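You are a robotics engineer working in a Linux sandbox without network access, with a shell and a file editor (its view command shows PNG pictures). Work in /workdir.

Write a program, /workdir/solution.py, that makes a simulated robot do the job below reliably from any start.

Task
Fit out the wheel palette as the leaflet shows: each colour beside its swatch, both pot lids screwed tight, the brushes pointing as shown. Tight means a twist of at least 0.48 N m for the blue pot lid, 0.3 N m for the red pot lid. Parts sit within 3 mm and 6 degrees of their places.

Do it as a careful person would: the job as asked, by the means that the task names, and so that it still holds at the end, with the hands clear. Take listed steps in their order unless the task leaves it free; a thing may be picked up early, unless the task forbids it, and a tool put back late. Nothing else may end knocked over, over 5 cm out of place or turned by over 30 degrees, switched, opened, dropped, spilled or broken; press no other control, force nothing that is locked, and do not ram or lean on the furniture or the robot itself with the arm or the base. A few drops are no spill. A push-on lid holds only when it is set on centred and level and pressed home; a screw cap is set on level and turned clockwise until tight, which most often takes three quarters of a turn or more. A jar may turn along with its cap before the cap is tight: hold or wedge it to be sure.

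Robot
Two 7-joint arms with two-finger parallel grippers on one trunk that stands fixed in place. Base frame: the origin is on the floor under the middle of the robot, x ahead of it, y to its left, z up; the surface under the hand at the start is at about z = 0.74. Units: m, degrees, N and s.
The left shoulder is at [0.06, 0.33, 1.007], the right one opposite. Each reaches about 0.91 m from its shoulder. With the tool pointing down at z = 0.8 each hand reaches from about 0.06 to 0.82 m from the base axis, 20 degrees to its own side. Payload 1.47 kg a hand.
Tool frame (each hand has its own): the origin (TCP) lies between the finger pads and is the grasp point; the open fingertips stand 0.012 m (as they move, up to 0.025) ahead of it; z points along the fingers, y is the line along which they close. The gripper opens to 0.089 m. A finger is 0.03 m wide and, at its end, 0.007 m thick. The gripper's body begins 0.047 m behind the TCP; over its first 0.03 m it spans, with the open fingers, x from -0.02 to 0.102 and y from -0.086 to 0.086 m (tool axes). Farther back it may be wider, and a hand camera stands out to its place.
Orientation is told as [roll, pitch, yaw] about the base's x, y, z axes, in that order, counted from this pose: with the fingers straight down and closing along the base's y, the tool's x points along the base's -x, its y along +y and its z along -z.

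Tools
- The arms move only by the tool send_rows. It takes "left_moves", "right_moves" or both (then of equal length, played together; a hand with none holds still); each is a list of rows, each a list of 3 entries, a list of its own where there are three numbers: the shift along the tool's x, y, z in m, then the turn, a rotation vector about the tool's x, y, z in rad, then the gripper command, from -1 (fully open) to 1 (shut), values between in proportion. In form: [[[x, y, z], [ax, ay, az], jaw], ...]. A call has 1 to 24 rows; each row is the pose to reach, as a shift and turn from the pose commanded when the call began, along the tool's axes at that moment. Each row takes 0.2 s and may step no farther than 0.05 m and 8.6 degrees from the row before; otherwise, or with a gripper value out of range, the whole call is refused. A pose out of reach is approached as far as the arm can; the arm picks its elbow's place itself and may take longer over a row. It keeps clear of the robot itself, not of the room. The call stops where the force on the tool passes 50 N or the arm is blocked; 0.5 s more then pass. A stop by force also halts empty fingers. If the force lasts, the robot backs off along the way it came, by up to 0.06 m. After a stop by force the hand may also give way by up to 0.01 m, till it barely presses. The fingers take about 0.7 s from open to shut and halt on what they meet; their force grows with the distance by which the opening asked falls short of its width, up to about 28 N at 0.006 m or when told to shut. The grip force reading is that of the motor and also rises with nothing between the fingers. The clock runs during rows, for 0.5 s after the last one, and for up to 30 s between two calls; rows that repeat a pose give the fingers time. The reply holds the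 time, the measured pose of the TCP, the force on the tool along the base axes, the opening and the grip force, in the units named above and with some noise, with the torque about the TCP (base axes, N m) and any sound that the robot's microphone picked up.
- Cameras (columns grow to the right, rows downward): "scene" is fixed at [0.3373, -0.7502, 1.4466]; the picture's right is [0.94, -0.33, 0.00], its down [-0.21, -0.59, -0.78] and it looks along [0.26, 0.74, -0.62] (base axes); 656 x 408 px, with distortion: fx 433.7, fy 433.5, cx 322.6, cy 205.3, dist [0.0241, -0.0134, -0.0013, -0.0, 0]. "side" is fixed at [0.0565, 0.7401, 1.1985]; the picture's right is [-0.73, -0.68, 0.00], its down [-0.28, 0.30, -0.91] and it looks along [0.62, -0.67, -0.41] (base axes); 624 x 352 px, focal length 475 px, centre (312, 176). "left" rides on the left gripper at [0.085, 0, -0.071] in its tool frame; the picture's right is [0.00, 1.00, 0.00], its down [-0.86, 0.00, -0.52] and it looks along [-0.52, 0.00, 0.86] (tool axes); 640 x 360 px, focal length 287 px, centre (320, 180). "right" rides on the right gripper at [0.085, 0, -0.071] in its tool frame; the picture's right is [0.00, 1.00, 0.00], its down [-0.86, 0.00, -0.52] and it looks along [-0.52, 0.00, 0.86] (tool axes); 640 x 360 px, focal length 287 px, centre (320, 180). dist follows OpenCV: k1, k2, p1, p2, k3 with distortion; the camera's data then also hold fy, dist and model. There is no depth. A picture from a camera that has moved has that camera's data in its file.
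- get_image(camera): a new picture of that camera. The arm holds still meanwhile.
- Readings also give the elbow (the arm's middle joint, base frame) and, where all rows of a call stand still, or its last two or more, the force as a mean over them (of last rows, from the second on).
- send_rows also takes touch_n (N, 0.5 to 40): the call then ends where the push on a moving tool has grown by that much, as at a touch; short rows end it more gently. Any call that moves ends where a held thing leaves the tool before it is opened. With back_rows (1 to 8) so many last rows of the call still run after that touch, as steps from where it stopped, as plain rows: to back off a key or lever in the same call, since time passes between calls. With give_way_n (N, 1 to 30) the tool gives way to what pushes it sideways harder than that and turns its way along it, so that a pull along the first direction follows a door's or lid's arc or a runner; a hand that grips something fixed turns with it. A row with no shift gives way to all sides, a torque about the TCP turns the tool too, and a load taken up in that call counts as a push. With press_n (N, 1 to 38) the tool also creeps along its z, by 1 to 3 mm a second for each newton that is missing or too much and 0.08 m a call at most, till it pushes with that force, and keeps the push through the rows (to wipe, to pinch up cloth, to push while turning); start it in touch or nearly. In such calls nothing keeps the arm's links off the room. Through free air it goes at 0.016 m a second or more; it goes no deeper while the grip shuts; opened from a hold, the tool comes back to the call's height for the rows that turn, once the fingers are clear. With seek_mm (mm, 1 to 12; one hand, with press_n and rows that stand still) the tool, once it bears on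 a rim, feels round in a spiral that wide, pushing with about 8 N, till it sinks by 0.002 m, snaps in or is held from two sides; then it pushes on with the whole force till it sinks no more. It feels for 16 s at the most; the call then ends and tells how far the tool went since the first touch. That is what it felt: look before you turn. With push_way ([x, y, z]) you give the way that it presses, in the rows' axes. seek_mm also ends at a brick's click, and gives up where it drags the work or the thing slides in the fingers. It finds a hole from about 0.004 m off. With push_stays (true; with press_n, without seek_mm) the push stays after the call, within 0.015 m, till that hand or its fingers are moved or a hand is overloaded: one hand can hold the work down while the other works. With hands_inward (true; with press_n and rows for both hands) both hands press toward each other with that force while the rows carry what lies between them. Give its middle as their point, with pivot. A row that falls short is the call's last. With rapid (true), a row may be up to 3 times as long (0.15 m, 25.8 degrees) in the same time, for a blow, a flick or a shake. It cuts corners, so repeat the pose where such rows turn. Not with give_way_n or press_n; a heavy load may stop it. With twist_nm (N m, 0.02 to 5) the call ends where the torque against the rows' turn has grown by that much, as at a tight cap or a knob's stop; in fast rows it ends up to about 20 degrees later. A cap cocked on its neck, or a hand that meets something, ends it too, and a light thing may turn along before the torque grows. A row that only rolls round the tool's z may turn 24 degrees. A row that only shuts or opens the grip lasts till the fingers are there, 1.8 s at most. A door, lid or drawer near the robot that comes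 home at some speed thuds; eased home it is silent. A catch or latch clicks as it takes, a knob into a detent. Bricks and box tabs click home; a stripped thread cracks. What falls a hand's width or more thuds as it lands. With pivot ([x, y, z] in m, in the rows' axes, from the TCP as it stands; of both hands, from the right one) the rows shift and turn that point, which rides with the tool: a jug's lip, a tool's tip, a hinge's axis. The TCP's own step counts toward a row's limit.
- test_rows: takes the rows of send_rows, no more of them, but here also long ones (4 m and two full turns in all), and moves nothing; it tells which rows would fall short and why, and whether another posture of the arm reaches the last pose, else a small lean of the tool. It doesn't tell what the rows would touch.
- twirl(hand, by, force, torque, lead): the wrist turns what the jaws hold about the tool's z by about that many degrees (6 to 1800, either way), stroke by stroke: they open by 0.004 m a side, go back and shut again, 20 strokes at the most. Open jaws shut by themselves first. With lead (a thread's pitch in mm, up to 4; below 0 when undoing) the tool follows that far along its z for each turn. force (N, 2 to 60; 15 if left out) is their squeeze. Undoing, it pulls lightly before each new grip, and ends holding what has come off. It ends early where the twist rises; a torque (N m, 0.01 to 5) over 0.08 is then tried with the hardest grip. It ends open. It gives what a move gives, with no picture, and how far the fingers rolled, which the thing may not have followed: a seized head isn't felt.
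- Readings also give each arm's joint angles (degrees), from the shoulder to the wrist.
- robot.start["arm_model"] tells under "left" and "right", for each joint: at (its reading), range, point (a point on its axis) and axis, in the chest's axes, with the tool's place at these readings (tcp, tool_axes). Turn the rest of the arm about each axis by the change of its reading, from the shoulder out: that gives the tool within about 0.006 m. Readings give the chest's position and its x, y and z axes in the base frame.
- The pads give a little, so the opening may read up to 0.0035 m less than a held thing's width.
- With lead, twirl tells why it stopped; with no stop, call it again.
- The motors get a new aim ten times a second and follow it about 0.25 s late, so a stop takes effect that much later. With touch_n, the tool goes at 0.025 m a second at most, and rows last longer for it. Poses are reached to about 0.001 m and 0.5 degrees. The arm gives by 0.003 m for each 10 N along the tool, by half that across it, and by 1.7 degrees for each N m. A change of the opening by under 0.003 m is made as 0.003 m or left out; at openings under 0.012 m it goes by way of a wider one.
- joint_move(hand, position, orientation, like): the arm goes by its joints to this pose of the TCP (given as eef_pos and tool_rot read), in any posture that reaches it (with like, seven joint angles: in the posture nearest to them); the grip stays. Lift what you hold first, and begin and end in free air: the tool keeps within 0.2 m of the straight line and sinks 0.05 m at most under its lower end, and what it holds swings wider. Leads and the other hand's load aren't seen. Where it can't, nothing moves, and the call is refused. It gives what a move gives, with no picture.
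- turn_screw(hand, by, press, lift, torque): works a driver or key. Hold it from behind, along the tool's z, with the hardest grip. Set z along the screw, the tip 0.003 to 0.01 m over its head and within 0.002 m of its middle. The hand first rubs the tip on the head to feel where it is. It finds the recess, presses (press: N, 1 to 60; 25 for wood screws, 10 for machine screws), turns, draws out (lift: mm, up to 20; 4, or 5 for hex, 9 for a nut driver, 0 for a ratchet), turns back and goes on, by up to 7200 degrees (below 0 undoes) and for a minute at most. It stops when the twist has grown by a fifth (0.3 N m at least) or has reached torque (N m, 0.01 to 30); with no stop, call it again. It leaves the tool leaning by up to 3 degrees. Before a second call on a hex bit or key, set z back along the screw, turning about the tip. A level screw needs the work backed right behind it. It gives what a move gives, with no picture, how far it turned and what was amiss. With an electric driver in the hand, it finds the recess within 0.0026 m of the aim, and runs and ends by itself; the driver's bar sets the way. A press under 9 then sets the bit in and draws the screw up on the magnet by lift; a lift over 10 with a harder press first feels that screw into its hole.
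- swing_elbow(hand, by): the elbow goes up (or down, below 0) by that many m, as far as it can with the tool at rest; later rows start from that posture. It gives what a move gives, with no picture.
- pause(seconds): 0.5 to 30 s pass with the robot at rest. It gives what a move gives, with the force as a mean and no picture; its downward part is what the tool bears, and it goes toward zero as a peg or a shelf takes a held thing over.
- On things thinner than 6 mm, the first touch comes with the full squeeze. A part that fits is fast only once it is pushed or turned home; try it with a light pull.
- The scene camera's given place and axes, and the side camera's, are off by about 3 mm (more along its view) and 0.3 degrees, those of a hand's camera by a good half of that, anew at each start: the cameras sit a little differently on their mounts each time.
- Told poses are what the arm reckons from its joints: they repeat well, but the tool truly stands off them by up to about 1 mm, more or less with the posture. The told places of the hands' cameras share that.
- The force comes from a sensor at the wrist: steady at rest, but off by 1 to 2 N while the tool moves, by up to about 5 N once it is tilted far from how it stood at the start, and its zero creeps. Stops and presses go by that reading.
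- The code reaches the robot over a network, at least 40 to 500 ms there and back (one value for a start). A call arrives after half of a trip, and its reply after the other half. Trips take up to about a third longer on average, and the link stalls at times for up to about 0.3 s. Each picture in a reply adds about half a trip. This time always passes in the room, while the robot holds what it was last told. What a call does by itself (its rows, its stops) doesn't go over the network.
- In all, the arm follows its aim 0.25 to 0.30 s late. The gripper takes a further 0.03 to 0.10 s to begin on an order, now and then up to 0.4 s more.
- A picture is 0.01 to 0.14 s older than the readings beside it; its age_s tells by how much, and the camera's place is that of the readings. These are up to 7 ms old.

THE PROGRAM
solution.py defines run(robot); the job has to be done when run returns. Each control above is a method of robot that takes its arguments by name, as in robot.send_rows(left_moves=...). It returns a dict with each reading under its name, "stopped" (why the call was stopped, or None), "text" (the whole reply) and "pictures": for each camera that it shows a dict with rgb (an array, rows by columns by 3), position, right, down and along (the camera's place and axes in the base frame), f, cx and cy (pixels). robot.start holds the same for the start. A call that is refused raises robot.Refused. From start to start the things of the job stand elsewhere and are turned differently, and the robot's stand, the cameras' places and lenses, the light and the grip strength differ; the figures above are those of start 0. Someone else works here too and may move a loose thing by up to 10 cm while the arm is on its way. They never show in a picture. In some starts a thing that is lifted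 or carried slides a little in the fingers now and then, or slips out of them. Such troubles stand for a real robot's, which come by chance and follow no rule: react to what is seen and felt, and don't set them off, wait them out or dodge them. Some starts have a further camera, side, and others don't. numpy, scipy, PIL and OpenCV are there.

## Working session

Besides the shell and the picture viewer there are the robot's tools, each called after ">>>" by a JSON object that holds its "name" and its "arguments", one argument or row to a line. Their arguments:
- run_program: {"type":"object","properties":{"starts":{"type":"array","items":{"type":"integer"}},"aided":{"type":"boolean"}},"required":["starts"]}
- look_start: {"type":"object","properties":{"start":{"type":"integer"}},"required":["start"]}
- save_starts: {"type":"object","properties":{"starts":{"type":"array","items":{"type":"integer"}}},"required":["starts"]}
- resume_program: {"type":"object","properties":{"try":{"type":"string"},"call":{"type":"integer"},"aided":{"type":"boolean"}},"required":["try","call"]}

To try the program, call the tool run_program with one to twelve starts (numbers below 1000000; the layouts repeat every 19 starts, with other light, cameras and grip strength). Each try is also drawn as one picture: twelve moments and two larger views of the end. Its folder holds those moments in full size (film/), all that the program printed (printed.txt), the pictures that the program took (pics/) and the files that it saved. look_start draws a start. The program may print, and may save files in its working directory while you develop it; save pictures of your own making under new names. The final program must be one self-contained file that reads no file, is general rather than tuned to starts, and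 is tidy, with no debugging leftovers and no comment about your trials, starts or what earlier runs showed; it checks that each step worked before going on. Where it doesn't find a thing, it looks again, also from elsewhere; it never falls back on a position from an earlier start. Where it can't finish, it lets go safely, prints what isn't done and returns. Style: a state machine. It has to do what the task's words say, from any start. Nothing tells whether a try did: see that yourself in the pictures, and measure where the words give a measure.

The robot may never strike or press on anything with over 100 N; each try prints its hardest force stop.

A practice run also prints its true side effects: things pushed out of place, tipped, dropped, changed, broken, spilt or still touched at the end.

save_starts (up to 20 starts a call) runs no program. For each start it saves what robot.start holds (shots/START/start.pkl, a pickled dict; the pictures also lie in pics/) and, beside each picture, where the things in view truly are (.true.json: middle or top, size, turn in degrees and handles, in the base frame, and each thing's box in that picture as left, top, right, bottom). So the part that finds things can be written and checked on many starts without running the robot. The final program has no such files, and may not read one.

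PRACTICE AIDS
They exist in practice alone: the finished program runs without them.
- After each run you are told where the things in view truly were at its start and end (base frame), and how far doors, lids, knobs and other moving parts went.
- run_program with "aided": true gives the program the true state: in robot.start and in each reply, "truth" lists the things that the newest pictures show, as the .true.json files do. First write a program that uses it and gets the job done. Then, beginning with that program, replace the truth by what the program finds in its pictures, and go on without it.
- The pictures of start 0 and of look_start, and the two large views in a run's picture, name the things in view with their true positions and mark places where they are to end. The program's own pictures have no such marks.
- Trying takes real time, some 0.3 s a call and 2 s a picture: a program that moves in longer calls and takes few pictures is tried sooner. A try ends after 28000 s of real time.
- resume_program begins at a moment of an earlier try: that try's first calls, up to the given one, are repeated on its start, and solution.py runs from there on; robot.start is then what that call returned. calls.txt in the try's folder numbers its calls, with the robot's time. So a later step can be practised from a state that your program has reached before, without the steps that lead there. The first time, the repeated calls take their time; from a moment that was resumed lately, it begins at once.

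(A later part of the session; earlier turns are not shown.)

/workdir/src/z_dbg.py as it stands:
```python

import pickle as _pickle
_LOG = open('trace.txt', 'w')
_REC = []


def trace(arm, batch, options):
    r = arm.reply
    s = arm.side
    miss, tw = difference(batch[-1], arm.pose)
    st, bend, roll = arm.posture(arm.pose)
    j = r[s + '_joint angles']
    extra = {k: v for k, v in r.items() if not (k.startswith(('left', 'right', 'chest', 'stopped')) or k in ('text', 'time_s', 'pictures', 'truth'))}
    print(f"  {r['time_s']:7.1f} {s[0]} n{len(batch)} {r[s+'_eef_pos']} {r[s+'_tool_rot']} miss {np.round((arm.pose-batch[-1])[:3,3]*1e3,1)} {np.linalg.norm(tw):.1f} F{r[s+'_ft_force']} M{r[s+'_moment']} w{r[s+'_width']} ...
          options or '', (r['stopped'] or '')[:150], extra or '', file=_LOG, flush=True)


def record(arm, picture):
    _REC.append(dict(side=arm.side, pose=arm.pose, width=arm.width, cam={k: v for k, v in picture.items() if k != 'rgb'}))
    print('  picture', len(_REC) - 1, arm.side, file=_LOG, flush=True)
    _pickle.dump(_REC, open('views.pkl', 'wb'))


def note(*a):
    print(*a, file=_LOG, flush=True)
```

```bash
cd /workdir && cat build.py && cat src/a_base.py src/b_kit.py
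```

```text
import sys,glob,re
final='--final' in sys.argv
extra=[a for a in sys.argv[1:] if not a.startswith('--')]
files=sorted(glob.glob('/workdir/src/[a-y]_*.py'))
txt=''.join(open(f).read() for f in files)
if final:
    txt=''.join(l for l in txt.splitlines(True) if not l.rstrip().endswith('# dbg'))
else:
    open('/workdir/lib.py','w').write(txt+'\n\ndef trace(*a): pass\ndef record(*a): pass\ndef note(*a):\n    if VERBOSE: print(*a)\nVERBOSE=[]\n')
    txt+=open('/workdir/src/z_dbg.py').read()
for e in extra: txt+='\n'+open(e).read()
if '--lib' not in sys.argv: open('/workdir/solution.py','w').write(txt.rstrip()+'\n')
compile(txt,'s','exec'); print(len(txt.splitlines()),'lines')
"""Fit out the wheel palette: colour cakes, mixing cup, pots, lids, tape roll and brushes.

The hand cameras find the palette and the parts by fitting their outlines. One part after
the other is then grasped, carried, seated by touch and checked in a picture.
Lengths are in metres and angles in degrees; a pose is a 4 x 4 matrix in the base frame.
"""
import enum
from dataclasses import dataclass, field

import cv2
import numpy as np
from scipy.spatial.transform import Rotation

# ---------------------------------------------------------------------------- geometry

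UP = np.array([0.0, 0.0, 1.0])
TOOL_DOWN = np.diag([-1.0, 1.0, -1.0, 1.0])


def unit(vectors):
    return vectors / (np.linalg.norm(vectors, axis=-1, keepdims=True) + 1e-12)


def dot(a, b):
    return np.sum(a * b, axis=-1)


def angle_between(a, b):
    return np.degrees(np.arccos(np.clip(dot(unit(a), unit(b)), -1, 1)))


def heading(angle):
    """Level unit vectors at these angles from the x axis."""
    angle = np.radians(angle)
    return np.stack([np.cos(angle), np.sin(angle), np.zeros_like(angle)], axis=-1)


def shift(x=0.0, y=0.0, z=0.0):
    pose = np.eye(4)
    pose[:3, 3] = x, y, z
    return pose


def turn(vector):
    """The pose that is turned by this rotation vector."""
    pose = np.eye(4)
    pose[:3, :3] = Rotation.from_rotvec(np.radians(vector)).as_matrix()
    return pose


def rotation_of(pose):
    """The rotation vector of a pose."""
    return np.degrees(Rotation.from_matrix(pose[:3, :3]).as_rotvec())


def difference(start, end):
    """Shift and rotation vector from one pose to another, along the axes of the first."""
    step = np.linalg.inv(start) @ end
    return step[:3, 3], rotation_of(step)


def apply(pose, points):
    return np.asarray(points) @ pose[:3, :3].T + pose[:3, 3]


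def about(point, motion):
    """A motion that is made about this point instead of the origin."""
    return shift(*point) @ motion @ shift(*-np.asarray(point))


def swing(start, end):
    """The shortest turn that takes one direction into another."""
    return turn(unit(np.cross(start, end)) * angle_between(start, end))


def raised(pose, height):
    return shift(z=height) @ pose


def grid(*axes):
    return np.stack(np.meshgrid(*axes, indexing="ij"), axis=-1).reshape(-1, len(axes))

# ---------------------------------------------------------------------------- the kit

TABLE_TOP, MAT_THICKNESS, PLATE_THICKNESS = 0.74, 0.008, 0.014
MAT_HALF, PLATE_HALF = (0.16, 0.395), (0.165, 0.109)

# Colours as a camera sees them, with the table as white.
COLOURS = {
    "pink": (1.22, 0.67, 0.95), "red": (1.06, 0.27, 0.265), "orange": (1.22, 0.64, 0.22),
    "yellow": (1.32, 1.13, 0.19), "black": (0.23, 0.22, 0.24), "grey": (0.82, 0.84, 0.89),
    "brown": (0.535, 0.315, 0.24), "beige": (1.075, 0.905, 0.6), "green": (0.28, 0.77, 0.3),
    "teal": (0.21, 0.95, 1.0), "blue": (0.245, 0.39, 1.04), "purple": (0.63, 0.33, 0.86),
}
POT_COLOURS = {"red": (0.95, 0.23, 0.23), "blue": (0.22, 0.42, 0.95)}

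# The palette's frame lies on its plate: x runs toward the clips, y toward the blue socket.
HUB = np.array([-0.058, 0.0, 0.0])
WHEEL = {name: 30.0 * k for k, name in enumerate(COLOURS)}
WELLS = {name: HUB + 0.083 * heading(angle) for name, angle in WHEEL.items()}
SOCKETS = {"red": (0.078, -0.072, 0.0), "blue": (0.078, 0.072, 0.0)}
SOCKET_HALF, SOCKET_HEIGHT = 0.02725, 0.008
PEG = (0.078, 0.0, 0.0)
CLIP_ROWS, CLIP_PLACES = {"red": 0.126, "black": 0.152}, (0.02, -0.06)

TIGHT = {"red": 0.3, "blue": 0.48}
THREAD_PITCH, LID_LOOSE, LID_HOME = 0.003, 0.041, 0.037


def circle(radius, z=0.0, count=36):
    return radius * heading(np.arange(count) * 360 / count) + z * UP


def rectangle(half_x, half_y, z=0.0):
    return np.array([(half_x, half_y, z), (-half_x, half_y, z), (-half_x, -half_y, z), (half_x, -half_y, z)])


def line_edge(start, end, bright=0, spacing=0.002):
    """An edge: rows of point, tangent and its brighter side (1 left, -1 right, 0 unknown)."""
    start, end = np.asarray(start, float), np.asarray(end, float)
    count = max(2, round(np.linalg.norm(end - start) / spacing))
    points = start + np.outer((np.arange(count) + 0.5) / count, end - start)
    return np.column_stack([points, np.tile(unit(end - start), (count, 1)), np.full(count, bright)])


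def arc_edge(radius, z, bright=0, first=0.0, last=360.0, centre=0.0):
    count = max(3, round(np.radians(last - first) * radius / 0.0022))
    angles = first + (last - first) * (np.arange(count) + 0.5) / count
    points = centre + radius * heading(angles) + z * UP
    return np.column_stack([points, heading(angles + 90), np.full(count, bright)])


def box_edges(half, low, high, eye, centre=0.0, bright=0, spacing=0.002):
    """The silhouette of a flat box: the foot of walls that face the eye, the top of the others."""
    corners = rectangle(*half) + centre
    edges = []
    for start, end in zip(corners, np.roll(corners, -1, axis=0)):
        z = low if dot(np.cross(end - start, UP), eye - start) > 0 else high
        edges.append(line_edge(start + z * UP, end + z * UP, bright, spacing))
    return np.vstack(edges)


def mat_edges(eye):
    return box_edges(MAT_HALF, -MAT_THICKNESS, 0.0, eye, spacing=0.008)


def palette_edges(eye):
    edges = [box_edges((SOCKET_HALF,) * 2, 0.0, SOCKET_HEIGHT, eye, centre, -1) for centre in SOCKETS.values()]
    for angle in WHEEL.values():
        for side, radius in ((1, 0.038), (-1, 0.0625)):
            border = heading(angle + 12.9 * side)
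            edges.append(arc_edge(radius, 0.0, side, angle - 11, angle + 11, HUB))
            edges.append(line_edge(HUB + 0.04 * border, HUB + 0.061 * border, side, 0.003))
    return np.vstack(edges)


@dataclass(eq=False)
class Shape:
    """A body of revolution about its z axis, possibly on a square foot."""
    profile: list             # (z, radius) from bottom to top
    rims: list                # (z, radius, bright) circles that show as edges
    skin: np.ndarray          # points at which its colour shows
    grips: tuple              # where the fingertips may reach: heights, or depths past a lying axis
    grip_width: float
    foot: tuple = None        # half width and height of the square foot
    lying: bool = False       # it rests and is fitted with its axis level

    def __post_init__(self):
        self.z, self.r = np.transpose(self.profile)
        self.radius = self.r.max()
        self.middle = UP * (self.z[0] + self.z[-1]) / 2
        self.hull = np.vstack([circle(r, z, 20) for z, r in self.profile])
        if self.foot:
            half, height = self.foot
            self.hull = np.vstack([self.hull, rectangle(half, half), rectangle(half, half, height)])

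    def edges(self, eye):
        """The edges that an eye at this place may see."""
        edges = [arc_edge(r, z, bright) for z, r, bright in self.rims]
        bearing, distance = np.degrees(np.arctan2(eye[1], eye[0])), np.hypot(*eye[:2])
        for (z0, r0), (z1, r1) in zip(self.profile, self.profile[1:]):
            if z1 - z0 > 0.004 and distance > r0:
                spread = np.degrees(np.arccos(r0 / distance))
                for side in heading(bearing + np.array([spread, -spread])):
                    edges.append(line_edge(r0 * side + z0 * UP, r1 * side + z1 * UP))
        if self.foot:
            edges.append(box_edges((self.foot[0],) * 2, 0.0, self.foot[1], eye))
        return np.vstack(edges)

    def contains(self, points):
        x, y, z = np.moveaxis(points, -1, 0)
        inside = np.hypot(x, y) < np.interp(z, self.z, self.r, 0, 0) - 0.0002
        if self.foot:
            inside |= (np.maximum(abs(x), abs(y)) < self.foot[0] - 0.0002) & (z < self.foot[1])
        return inside & (z < self.z[-1] - 0.0002)


CAKE = Shape([(0, 0.015), (0.016, 0.015)], [(0, 0.015, 0), (0.016, 0.015, 0)],
             circle(0.008, 0.014, 16), (0.008, 0.0095, 0.011), 0.03)
CUP = Shape([(0, 0.027), (0.022, 0.027)], [(0, 0.027, 0), (0.0212, 0.027, 1), (0.0215, 0.0243, -1)],
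            circle(0.014, 0.003, 16), (0.009, 0.012, 0.015), 0.054)
TAPE = Shape([(0, 0.0205), (0.018, 0.0205)], [(0, 0.0205, 0), (0.018, 0.0205, 0), (0.018, 0.012, 0)],
             circle(0.0162, 0.018, 16), (0.007, 0.0095, 0.012), 0.041)
POT = Shape([(0, 0.021), (0.034, 0.021), (0.0341, 0.0195), (0.045, 0.0195)],
            [(0.045, 0.0195, 0), (0.045, 0.0165, 0)],
            circle(0.014, 0.02, 16), (0.018, 0.023), 0.042, foot=(0.024, 0.004))
LID = Shape([(0, 0.0233), (0.0125, 0.0233)], [(0, 0.0233, 0), (0.0125, 0.0233, 0)],
            circle(0.012, 0.012, 16), (0.0028, 0.0045, 0.0065), 0.047)
BRUSH = Shape([(-0.09, 0.003), (-0.075, 0.005), (0.035, 0.005), (0.045, 0.0036), (0.0685, 0.0034), (0.09, 0.001)],
              [(-0.09, 0.003, 0), (0.045, 0.0036, 0), (0.0685, 0.0034, 0)],
              np.outer(np.linspace(-0.07, 0.03, 16), UP), (0.007, 0.0035), 0.01, lying=True)
BRUSH_GRIP = -0.012


@dataclass(eq=False)
class Part:
    name: str
    step: int                 # its step on the leaflet
    shape: Shape
    colour: tuple
    place: np.ndarray         # its pose on the palette
    depth: float              # how far it sinks from the rim of its seat to that pose
    torque: float = 0.0       # the twist that makes a lid tight
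    pose: np.ndarray = None   # where it was last seen, or None
    views: list = field(default_factory=list)   # pictures since it last moved
    done: bool = False
    attempts: int = 0

    @property
    def middle(self):
        return apply(self.pose, self.shape.middle)


def kit():
    """All parts with their steps, as the leaflet shows them."""
    steps = {2: "pink red orange yellow", 3: "green teal blue purple", 4: "black grey brown beige"}
    parts = [Part(f"{name} cake", step, CAKE, COLOURS[name], shift(*WELLS[name]), 0.0055)
             for step, names in steps.items() for name in names.split()]
    parts.append(Part("mixing cup", 5, CUP, (0.85, 0.89, 0.93), shift(*HUB), 0.0045))
    for name, colour in POT_COLOURS.items():
        socket = shift(*SOCKETS[name])
        parts.append(Part(f"{name} pot", 6, POT, colour, socket, SOCKET_HEIGHT))
        parts.append(Part(f"{name} lid", 7, LID, colour, raised(socket, LID_LOOSE), 0.004, TIGHT[name]))
    parts.append(Part("tape roll", 8, TAPE, (1.135, 1.03, 0.74), shift(*PEG), 0.02))
    for name, row in CLIP_ROWS.items():
        place = shift(row, 0.0, 0.016) @ turn((-90, 0, 0))
        parts.append(Part(f"{name} brush", 9, BRUSH, COLOURS[name], place, 0.008))
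    return parts


class Relief:
    """A height map, drawn from (height, outline) prisms."""
    ORIGIN, SIZE, CELL = np.array([0.1, -0.9]), (1000, 1700), 0.001

    def __init__(self, floor, prisms):
        self.cells = np.full(self.SIZE, floor, np.float32)
        for height, outline in sorted(prisms, key=lambda prism: prism[0]):
            corners = np.round((outline[:, :2] - self.ORIGIN)[:, ::-1] / self.CELL * 16).astype(np.int32)
            cv2.fillConvexPoly(self.cells, cv2.convexHull(corners), float(height), shift=4)

    def height(self, points, margin=0.0):
        """The greatest height within the margin of each point."""
        index = np.round((points[..., :2] - self.ORIGIN) / self.CELL).astype(int)
        index = np.clip(index, 0, np.subtract(self.SIZE, 1))
        cells, span = self.cells, round(margin / self.CELL)
        if span and index.size:
            flat = index.reshape(-1, 2)
            low, high = np.maximum(flat.min(axis=0) - span, 0), flat.max(axis=0) + span + 1
            kernel = cv2.getStructuringElement(cv2.MORPH_ELLIPSE, (2 * span + 1,) * 2)
            cells, index = cv2.dilate(cells[low[0]:high[0], low[1]:high[1]], kernel), index - low
        return cells[index[..., 0], index[..., 1]]


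class World:
    """What is known about the table: mat, palette, brush rest and parts."""

    def __init__(self):
        self.palette = self.mat = None
        self.rests = []
        self.parts = kit()

    @property
    def table(self):
        if self.palette is None:
            return TABLE_TOP
        return self.palette[2, 3] - PLATE_THICKNESS - MAT_THICKNESS

    def goal(self, part):
        return self.palette @ part.place

    def relief(self, without=None, bare=False):
        """The height map without one part or, if bare, without any."""
        prisms = []

        def add(pose, outline):
            points = apply(pose, outline)
            prisms.append((points[:, 2].max(), points))

        if self.mat is not None:
            add(self.mat, rectangle(*MAT_HALF))
            for back in np.arange(0.0, 0.16, 0.01):     # the leaflet leans back behind the mat
                add(self.mat @ shift(MAT_HALF[0] + 0.028 + back), rectangle(0.01, 0.22, 0.02 + 1.9 * back))
        if self.palette is not None:
            add(self.palette, rectangle(*PLATE_HALF))
            add(self.palette, HUB + circle(0.0303, 0.005))
            add(self.palette, PEG + circle(0.0112, 0.02))
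            for centre in WELLS.values():
                add(self.palette, centre + circle(0.0184, 0.006))
            for centre in SOCKETS.values():
                add(self.palette, centre + rectangle(SOCKET_HALF, SOCKET_HALF, SOCKET_HEIGHT))
            for centre in grid(list(CLIP_ROWS.values()), CLIP_PLACES, [0.0]):
                add(self.palette, centre + rectangle(0.0086, 0.004, 0.02))
        for rest in self.rests:
            add(rest, rectangle(0.024, 0.06, -0.018) + (0, -0.02, 0))
            for along in CLIP_PLACES:
                add(rest, rectangle(0.012, 0.005, 0.004) + (0, along, 0))
        for part in [] if bare else self.parts:
            if part is not without and part.pose is not None:
                add(part.pose, part.shape.hull)
        return Relief(self.table, prisms)
```

```bash
cd /workdir && cat src/c_vision.py
```

```text
# ---------------------------------------------------------------------------- vision

LOCKED = 1e-7
MOUNT_SPREAD = (0.0015, 0.0015, 0.003, 0.15, 0.15, 0.15)
MARCH = np.geomspace(0.001, 0.08, 20)


class Lens:
    """What is learnt about a hand camera: the error of its mount and its colour cast."""

    def __init__(self):
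        self.mount = np.eye(4)
        self.cast = None


class View:
    """A hand camera's picture, with the table as white and the fingers masked."""

    def __init__(self, picture, lens, tool, width):
        self.lens, self.tool = lens, tool
        self.told = shift(*picture["position"])
        axes = np.column_stack([picture["right"], picture["down"], picture["along"]])
        self.told[:3, :3] = Rotation.from_matrix(axes).as_matrix()
        self.focal, self.centre = picture["f"], np.array([picture["cx"], picture["cy"]]) - 0.5

        rgb = picture["rgb"].astype(np.float32)
        grey = rgb.mean(axis=2)
        low, high = np.percentile(grey, (60, 90))
        white = np.median(rgb[(grey >= low) & (grey <= high)], axis=0)
        if lens.cast is None:
            lens.cast = white / white.mean()
        self.image = rgb / (lens.cast * white.mean())
        tones = np.log(cv2.GaussianBlur(self.image, (0, 0), 0.7) + 0.12)
        self.slopes = [cv2.Sobel(tones, -1, 1 - k, k, scale=0.125) for k in (0, 1)]

        self.clear = np.zeros(grey.shape, np.uint8)
        self.clear[3:-3, 3:-3] = 1
        for side in (-1, 1):
            for section in ([(0, 0), (0.008, 0), (0.012, 0.036), (0, 0.036)],
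                            [(0, 0.03), (0.012, 0.03), (0.04, 0.06), (0.05, 0.08), (-0.004, 0.08), (-0.004, 0.06)]):
                corners = [(x, side * (width / 2 + out), fingertip(width) - back)
                           for x in (-0.016, 0.016) for out, back in section]
                outline = cv2.convexHull(np.round(self.project(apply(tool, corners))).astype(np.int32))
                cv2.fillConvexPoly(self.clear, outline, 0)
        self.clear = cv2.erode(self.clear, np.ones((7, 7), np.uint8)).astype(np.float32)

    @property
    def camera(self):
        return self.told @ self.lens.mount

    @property
    def eye(self):
        return self.camera[:3, 3]

    def project(self, points):
        local = apply(np.linalg.inv(self.camera), points)
        return self.focal * local[..., :2] / np.maximum(local[..., 2:], 1e-3) + self.centre

    @staticmethod
    def sample(image, pixels):
        pixels = np.atleast_2d(pixels).astype(np.float32)
        flat = pixels.ndim == 2
        values = cv2.remap(image, pixels[None] if flat else pixels, None, cv2.INTER_LINEAR)
        return values[0] if flat else values

    def shows(self, points):
        return self.sample(self.clear, self.project(points)) > 0.99

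    def outline(self, edges_for, pose, relief, contains=None):
        """Those of a model's edges that nothing hides from this camera."""
        eye = apply(np.linalg.inv(pose), self.eye)
        edges = edges_for(eye)
        sight = edges[:, None, :3] + unit(eye - edges[:, :3])[:, None] * MARCH[:, None]
        world = apply(pose, sight)
        hidden = relief.height(world) > world[..., 2] + 0.0015
        if contains:
            hidden |= contains(sight)
        return edges[~hidden.any(axis=1) & self.shows(apply(pose, edges[:, :3]))]

    def crossings(self, edges, pose):
        """The points of a model's edges, and the picture's directions across them."""
        points, tangents = apply(pose, edges[:, :3]), edges[:, 3:6] @ pose[:3, :3].T
        along = unit(self.project(points + 1e-5 * tangents) - self.project(points))
        return points, along[:, ::-1] * (1, -1)

    def strength(self, edges, probes, across):
        """How steeply the picture changes across each edge, at each of its probe pixels."""
        slope = sum(self.sample(self.slopes[k], probes) * across[:, k, None, None] for k in (0, 1))
        return np.sqrt(np.mean(slope ** 2, axis=2)) * (edges[:, 6:] * slope.sum(axis=2) >= 0)

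    def match(self, edges, pose, reach):
        """Look across each model edge, up to `reach` pixels, for an edge in the picture.

        Gives the model's points, their gradients (pixels across the edge for each metre
        that they move), the offsets found in pixels and how distinct those edges are.
        """
        points, across = self.crossings(edges, pose)
        pixels, across = self.project(points)[:, None], across[:, None]
        gradients = dot(self.project(points[:, None] + 1e-5 * np.eye(3)) - pixels, across) / 1e-5
        offsets = np.arange(-reach - 0.5, reach + 0.6, 0.5)
        strength = self.strength(edges, pixels + offsets[:, None] * across, across[:, 0])
        before, here, after = strength[:, :-2], strength[:, 1:-1], strength[:, 2:]
        distinct = distinctness(here) * (here > before) * (here >= after)
        merit = distinct * here ** 0.3 * np.exp(-0.7 * (offsets[1:-1] / reach) ** 2)
        best = np.arange(len(edges)), merit.argmax(axis=1)
        between = 0.25 * (after - before) / np.maximum(2 * here - before - after, 1e-6)
        return points, gradients, offsets[1:-1][best[1]] + np.clip(between[best], -0.25, 0.25), distinct[best]


def distinctness(strength):
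    return strength ** 2 / (strength ** 2 + 0.03 ** 2)


def moments(gradients, levers):
    """Rows that take a shift and a turn in degrees to the pixels by which the edges move."""
    return np.hstack([gradients, np.radians(np.cross(levers, gradients))])


def trust(offsets, distinct, reach):
    """Robust weights of matched edges."""
    return distinct / (1 + (offsets / (0.3 * reach)) ** 2) / reach ** 2


def support(offsets, distinct):
    """The share of an outline that the picture bears out."""
    return float(np.mean(distinct * np.exp(-0.5 * (offsets / 0.9) ** 2))) if len(offsets) else 0.0


def on_level(slide, spin):
    """The spread of a pose that can only slide and spin on a level surface."""
    return slide, slide, LOCKED, LOCKED, LOCKED, spin


def fit(edges_for, pose, views, relief, spread, reaches, contains=None, middle=(0, 0, 0), axes=np.eye(4)):
    """Fit a model's edges to the pictures; gives its pose and the support for it.

    `spread` is how far the pose may be off, as shifts along and turns about `axes`.
    """
    anchor = shift(*apply(pose, middle))
    anchor[:3, :3] = axes[:3, :3]
    relative, change = np.linalg.inv(anchor) @ pose, np.zeros(6)
    stiffness = np.diag(np.asarray(spread, float) ** -2.0)
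    for count, reach in enumerate(reaches):
        if count % 3 == 0:
            outlines = [(view, view.outline(edges_for, pose, relief, contains)) for view in views]
            outlines = [(view, edges) for view, edges in outlines if len(edges) > 8]
        if not outlines:
            return pose, 0.0
        matches = [view.match(edges, pose, reach) for view, edges in outlines]
        points, gradients, offsets, distinct = map(np.concatenate, zip(*matches))
        rows = moments(gradients @ axes[:3, :3], (points - apply(pose, middle)) @ axes[:3, :3])
        step = np.zeros(6)
        for _ in range(3):
            weighted = rows.T * trust(offsets - rows @ step, distinct, reach)
            step = np.linalg.solve(weighted @ rows + stiffness, weighted @ offsets - stiffness @ change)
        change += step
        pose = anchor @ shift(*change[:3]) @ turn(change[3:]) @ relative
    return pose, support(offsets - rows @ step, distinct)


def calibrate(palette, views, relief):
    """Fit the palette's pose and the mounts of both cameras together."""
    lenses = list(dict.fromkeys(view.lens for view in views))
    spread = np.concatenate([(0.02, 0.02, 0.0005, LOCKED, LOCKED, 5)] + [MOUNT_SPREAD] * len(lenses))
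    stiffness, start, change = np.diag(spread ** -2.0), palette, np.zeros(len(spread))
    for reach in (10, 8, 7, 6, 5, 4, 3, 2, 2, 1.5, 1.5):
        normal, pull, supports = stiffness.copy(), -stiffness @ change, []
        for view in views:
            edges = view.outline(palette_edges, palette, relief)
            if len(edges) < 30:
                continue
            points, gradients, offsets, distinct = view.match(edges, palette, reach)
            rows, column = np.zeros((len(points), len(spread))), 6 + 6 * lenses.index(view.lens)
            rows[:, :6] = moments(gradients, points - palette[:3, 3])
            own = view.camera[:3, :3]
            rows[:, column:column + 6] = -moments(gradients @ own, (points - view.eye) @ own)
            weighted = rows.T * trust(offsets, distinct, reach)
            information, demand = weighted @ rows, weighted @ offsets
            # The arm stands a little off its told pose, differently in each picture.
            own = slice(column, column + 6)
            wobble = np.diag(np.repeat([0.0004, 0.05], 3) ** -2.0)
            absorbed = information[:, own] @ np.linalg.inv(information[own, own] + wobble)
            normal += information - absorbed @ information[own]
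            pull += demand - absorbed @ demand[own]
            supports.append(support(offsets, distinct))
        change += np.linalg.solve(normal, pull)
        palette = shift(*change[:3]) @ about(start[:3, 3], turn(change[3:6])) @ start
        for lens, error in zip(lenses, change[6:].reshape(-1, 6)):
            lens.mount = shift(*error[:3]) @ turn(error[3:])
    return palette, np.median(supports or [0.0])


def colour_distance(colours, colour):
    """How far seen colours are from a known one, in spreads; light may vary much more than hue."""
    hue = angle_between(colours + 0.02, np.add(colour, 0.02))
    light = np.log((np.linalg.norm(colours, axis=-1) + 0.02) / np.linalg.norm(colour))
    return np.hypot(hue / (3.5 + 0.12 * angle_between(np.asarray(colour), np.ones(3))), (light + 0.1) / 0.35)


def likeness(colours, colour):
    return np.exp(-0.5 * (colour_distance(colours, colour) / 1.5) ** 2).astype(np.float32)


class Mosaic:
    """The pictures joined into one map of a level plane."""
    CELL = 0.002

    def __init__(self, views, z, low=(0.2, -0.8), high=(0.96, 0.62)):
        xs, ys = (np.arange(first, last, self.CELL) for first, last in zip(low, high))
        self.points = grid(xs, ys, [z]).reshape(len(xs), len(ys), 3)
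        total, weights = np.zeros(self.points.shape), np.full(self.points.shape[:2], 1e-9)
        for view in views:
            pixels, distance = view.project(self.points), np.linalg.norm(view.eye - self.points, axis=2)
            inside = view.sample(cv2.blur(view.clear, (15, 15)) * view.clear, pixels)
            weight = inside ** 4 * ((view.eye[2] - z) / distance) ** 8 * (0.3 / distance) ** 4
            total += weight[..., None] * view.sample(view.image, pixels)
            weights += weight
        self.seen = weights > 1e-4
        self.image = np.where(self.seen[..., None], total / weights[..., None], 1).astype(np.float32)

    def mean(self, values, offsets):
        """For each cell, the mean of the values at these offsets from it."""
        cells = np.round(offsets[:, :2] / self.CELL).astype(int)
        span = abs(cells).max()
        kernel = np.zeros((2 * span + 1,) * 2, np.float32)
        np.add.at(kernel, tuple((cells + span).T), 1 / len(cells))
        return cv2.filter2D(values, -1, kernel)

    def best_pose(self, score_at, yaws):
        """The level pose that scores highest, given a map of scores for each yaw."""
        score, yaw = max(((score_at(turn(UP * yaw)), yaw) for yaw in yaws), key=lambda pair: pair[0].max())
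        return shift(*self.points.reshape(-1, 3)[score.argmax()]) @ turn(UP * yaw), float(score.max())

    def peaks(self, score, allowed, count):
        """The cells of the highest local maxima."""
        score = (score * (allowed & self.seen)).astype(np.float32)
        cells = np.argwhere((score == cv2.dilate(score, np.ones((13, 13), np.uint8))) & (score > 0.005))
        return [tuple(cell) for cell in cells[np.argsort(-score[tuple(cells.T)])[:count]]]


def find_palette(views, z):
    """The palette's pose from the order of its swatches, or None."""
    mosaic = Mosaic(views, z)
    maps = {name: cv2.blur(likeness(mosaic.image, colour), (5, 5)) for name, colour in COLOURS.items()}

    def score_at(spin):
        steps = {name: np.round(apply(spin, 0.05 * heading(angle))[:2] / mosaic.CELL).astype(int)
                 for name, angle in WHEEL.items()}
        return sum(np.roll(maps[name], -step, axis=(0, 1)) for name, step in steps.items()) / len(maps)

    pose, score = mosaic.best_pose(score_at, np.arange(0, 360, 4))
    note('palette score', score)  # dbg
    if score < 0.45:
        return None
    return fit(palette_edges, pose @ shift(*-HUB), views, Relief(0.0, []), on_level(0.01, 5), (8, 6, 5, 4, 3, 2))[0]


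def find_mat(views, z, relief):
    """The mat's pose, or None."""
    mosaic = Mosaic(views, z)
    green = np.log(mosaic.image[..., 1] + 0.05) - np.log(mosaic.image[..., 0] + 0.05)
    green, border = np.clip(green, -0.05, 0.2), mat_edges(UP)
    inward = 0.008 * np.cross(UP, border[:, 3:6])

    def score_at(spin):
        return (mosaic.mean(green, apply(spin, border[:, :3] + inward))
                - mosaic.mean(green, apply(spin, border[:, :3] - inward)))

    pose, score = mosaic.best_pose(score_at, np.arange(-12, 13, 2))
    pose, quality = fit(mat_edges, pose, views, relief, on_level(0.01, 2), (8, 6, 4, 3, 2))
    note('mat', score, quality)  # dbg
    return pose if score > 0.025 else None


def fit_part(shape, pose, views, relief, spread, reaches, axes=np.eye(4)):
    return fit(shape.edges, pose, views, relief, spread, reaches, shape.contains, shape.middle, axes)


def seen_colour(shape, pose, views):
    """The median colour of a part at this pose, or None if no picture shows it."""
    points = apply(pose, shape.skin)
    colours = np.vstack([view.sample(view.image, view.project(points))[view.shows(points)] for view in views])
    return np.median(colours, axis=0) if len(colours) > 3 else None


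def best_views(views, point, count=4):
    """The pictures that show this point largest and from most nearly above."""
    showing = [view for view in views if view.shows(point + circle(0.012, count=4)).sum() > 2]
    return sorted(showing, key=lambda view: np.linalg.norm(view.eye - point) ** 2 / (view.eye - point)[2])[:count]


def tilt_of(shape, pose):
    """How far a part leans from the way in which it is fitted."""
    return abs(angle_between(pose[:3, 2], UP) - (90 if shape.lying else 0))


def levelled(shape, pose):
    axis = pose[:3, 2]
    return about(apply(pose, shape.middle), swing(axis, axis * (1, 1, 0) if shape.lying else UP)) @ pose


def resting(shape, pose, floor):
    """This pose, moved up or down until its lowest point is at the floor's height."""
    return raised(pose, floor - apply(pose, shape.hull)[:, 2].min())


def round_seeds(part, mosaic, allowed):
    """Rough poses at which the mosaic has a round outline of the part's size about its colour."""
    shape, tones = part.shape, np.log(cv2.GaussianBlur(mosaic.image, (0, 0), 0.6) + 0.12)
    slopes = [cv2.Sobel(tones, -1, k, 1 - k, scale=0.125) for k in (0, 1)]
    roundness = 0.0
    for outward in circle(1.0, count=16):
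        strength = np.sqrt(np.mean((slopes[0] * outward[0] + slopes[1] * outward[1]) ** 2, axis=2))
        edge = cv2.dilate(distinctness(strength).astype(np.float32), np.ones((3, 3), np.uint8))
        roundness += mosaic.mean(edge, outward[None] * shape.radius) / 16
    score = roundness ** 3 * mosaic.mean(likeness(mosaic.image, part.colour), shape.skin)
    return [shift(*mosaic.points[cell] - shape.middle) for cell in mosaic.peaks(score, allowed, 6)]


def bar_seeds(part, mosaic, allowed):
    """Rough poses of a brush, both ways round, from a bar of its handle's colour."""
    like, handle = likeness(mosaic.image, part.colour), np.outer(np.linspace(-0.064, 0.064, 33), UP)
    spins = [turn(UP * yaw) @ turn((-90, 0, 0)) for yaw in range(0, 180, 4)]

    def score(spin):
        beside = [mosaic.mean(like, apply(spin, handle + (across, 0, 0))) for across in (-0.012, 0.012)]
        return mosaic.mean(like, apply(spin, handle)) - np.maximum(*beside)

    scores = np.array([score(spin) for spin in spins])
    return [shift(*mosaic.points[cell]) @ spins[scores[(..., *cell)].argmax()] @ turn((0, way, 0)) @ shift(z=0.0225)
            for cell in mosaic.peaks(scores.max(axis=0), allowed, 2) for way in (0, 180)]


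def scan(shape, pose, views, relief, shifts):
    """Of these shifts of a pose, the one that lays its outline on the most edges."""
    total = np.zeros(len(shifts))
    for view in views:
        edges = view.outline(shape.edges, pose, relief, shape.contains)[::2]
        if len(edges) > 4:
            points, across = view.crossings(edges, pose)
            total += distinctness(view.strength(edges, view.project(points[:, None] + shifts), across)).sum(axis=0)
    return shift(*shifts[total.argmax()]) @ pose


def ground_gap(shape, pose, floor):
    """The least height of a part over the ground beneath it."""
    points = apply(pose, np.vstack([shape.hull * (k, k, 1) for k in (1.0, 0.75, 0.5, 0.25)]))
    return float(np.min(points[:, 2] - floor.height(points)))


def match_part(part, seed, views, relief, floor):
    """Fit a part near a rough pose, level or else leaning; gives its pose and a score up to 1."""
    shape, middle = part.shape, apply(seed, part.shape.middle)
    views = best_views(views, middle)
    spin = 25 if shape.foot else LOCKED

    def attempt(pose, spread):
        pose, quality = fit_part(shape, pose, views, relief, spread, (5, 4, 3, 3, 2, 1.5))
        colour = seen_colour(shape, pose, views)
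        if colour is None or not (shape.lying or -0.004 < ground_gap(shape, pose, floor) < 0.007):
            return pose, 0.0
        return pose, quality * float(likeness(colour, part.colour)) ** 0.3

    def best(attempts):
        return max(attempts, key=lambda result: result[1])

    steps = np.arange(-0.7, 0.71, 0.07) * max(shape.radius, 0.015) * (1.5 if shape.foot else 1)
    if shape.lying:
        shifts = grid(steps[::2] / 2, [0.0], steps * 1.5) @ seed[:3, :3].T
        return attempt(scan(shape, seed, views, relief, shifts), (0.01, 0.01, 0.01, 3, 3, 5))

    ground = floor.height(middle + np.vstack([np.zeros(3), circle(shape.radius, count=12)]))
    level = levelled(shape, seed)
    starts = [scan(shape, resting(shape, level, height), views, relief, grid(steps, steps, [0.0]))
              for height in {ground[0], np.median(ground), ground.min(), ground.max()}]
    flat = best(attempt(start @ turn(UP * yaw), on_level(0.01, spin))
                for start in starts for yaw in ((0, 30, 60) if shape.foot else (0,)))
    steady = abs(floor.height(flat[0][:3, 3]) - flat[0][2, 3]) < 0.001
    if flat[1] > 0.6 and steady and np.ptp(ground) < 0.002:
        return flat

    leans = [rotation_of(seed @ np.linalg.inv(level)), *22 * heading(np.arange(0, 360, 60))]
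    if flat[1] < 0.45:
        leans += [*90 * heading(np.arange(0, 360, 45))]
    base = shift(*middle - apply(flat[0], shape.middle)) @ flat[0]
    starts = [resting(shape, about(middle, turn(lean)) @ base, ground.min()) for lean in leans]
    leaning = best(attempt(scan(shape, start, views[:2], relief, grid(steps[4:-4:2], steps[4:-4:2], [0.0])),
                           (0.01, 0.01, 0.004, 12, 12, spin)) for start in starts)
    note('      flat %.2f steady %d lean %.2f tilt %.0f' % (flat[1], steady, leaning[1], tilt_of(shape, leaning[0])))  # dbg
    return leaning if leaning[1] > flat[1] + 0.09 * steady and tilt_of(shape, leaning[0]) > 6 else flat


def find_part(world, part, views, low, high, on_plate):
    """The best match for a part within a rectangle of the table; gives a pose or None."""
    shape, relief, floor = part.shape, world.relief(without=part), world.relief(bare=True)
    height = {CUP: 0.028, BRUSH: 0.032, POT: 0.024}.get(shape, 0.019)
    mosaic = Mosaic(views, world.table + height + PLATE_THICKNESS * (on_plate and not shape.lying), low, high)
    margin = 0.0 if shape.lying else 0.008
    ground = floor.height(mosaic.points, margin)
    allowed = relief.height(mosaic.points, margin) <= ground
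    allowed &= ground < world.table + (0.045 if on_plate else 0.016)
    found, score = None, 0.4
    for seed in (bar_seeds if shape.lying else round_seeds)(part, mosaic, allowed):
        pose, quality = match_part(part, seed, views, relief, floor)
        note('   seed', part.name, np.round(seed[:3, 3], 3), np.round(pose[:3, 3], 4), round(tilt_of(shape, pose)), round(quality, 2))  # dbg
        if quality > score and is_likeliest(world, part, pose, views):
            found, score = pose, quality
        if score > 0.55 and not shape.lying:
            break
    part.score = score  # dbg
    return found


def is_likeliest(world, part, pose, views):
    """Whether no other part of the same shape has a colour nearer to that seen at this pose."""
    colour = seen_colour(part.shape, pose, best_views(views, apply(pose, part.shape.middle)))
    rivals = [other for other in world.parts if other.shape is part.shape]
    return colour is not None and min(rivals, key=lambda other: colour_distance(colour, other.colour)) is part
```

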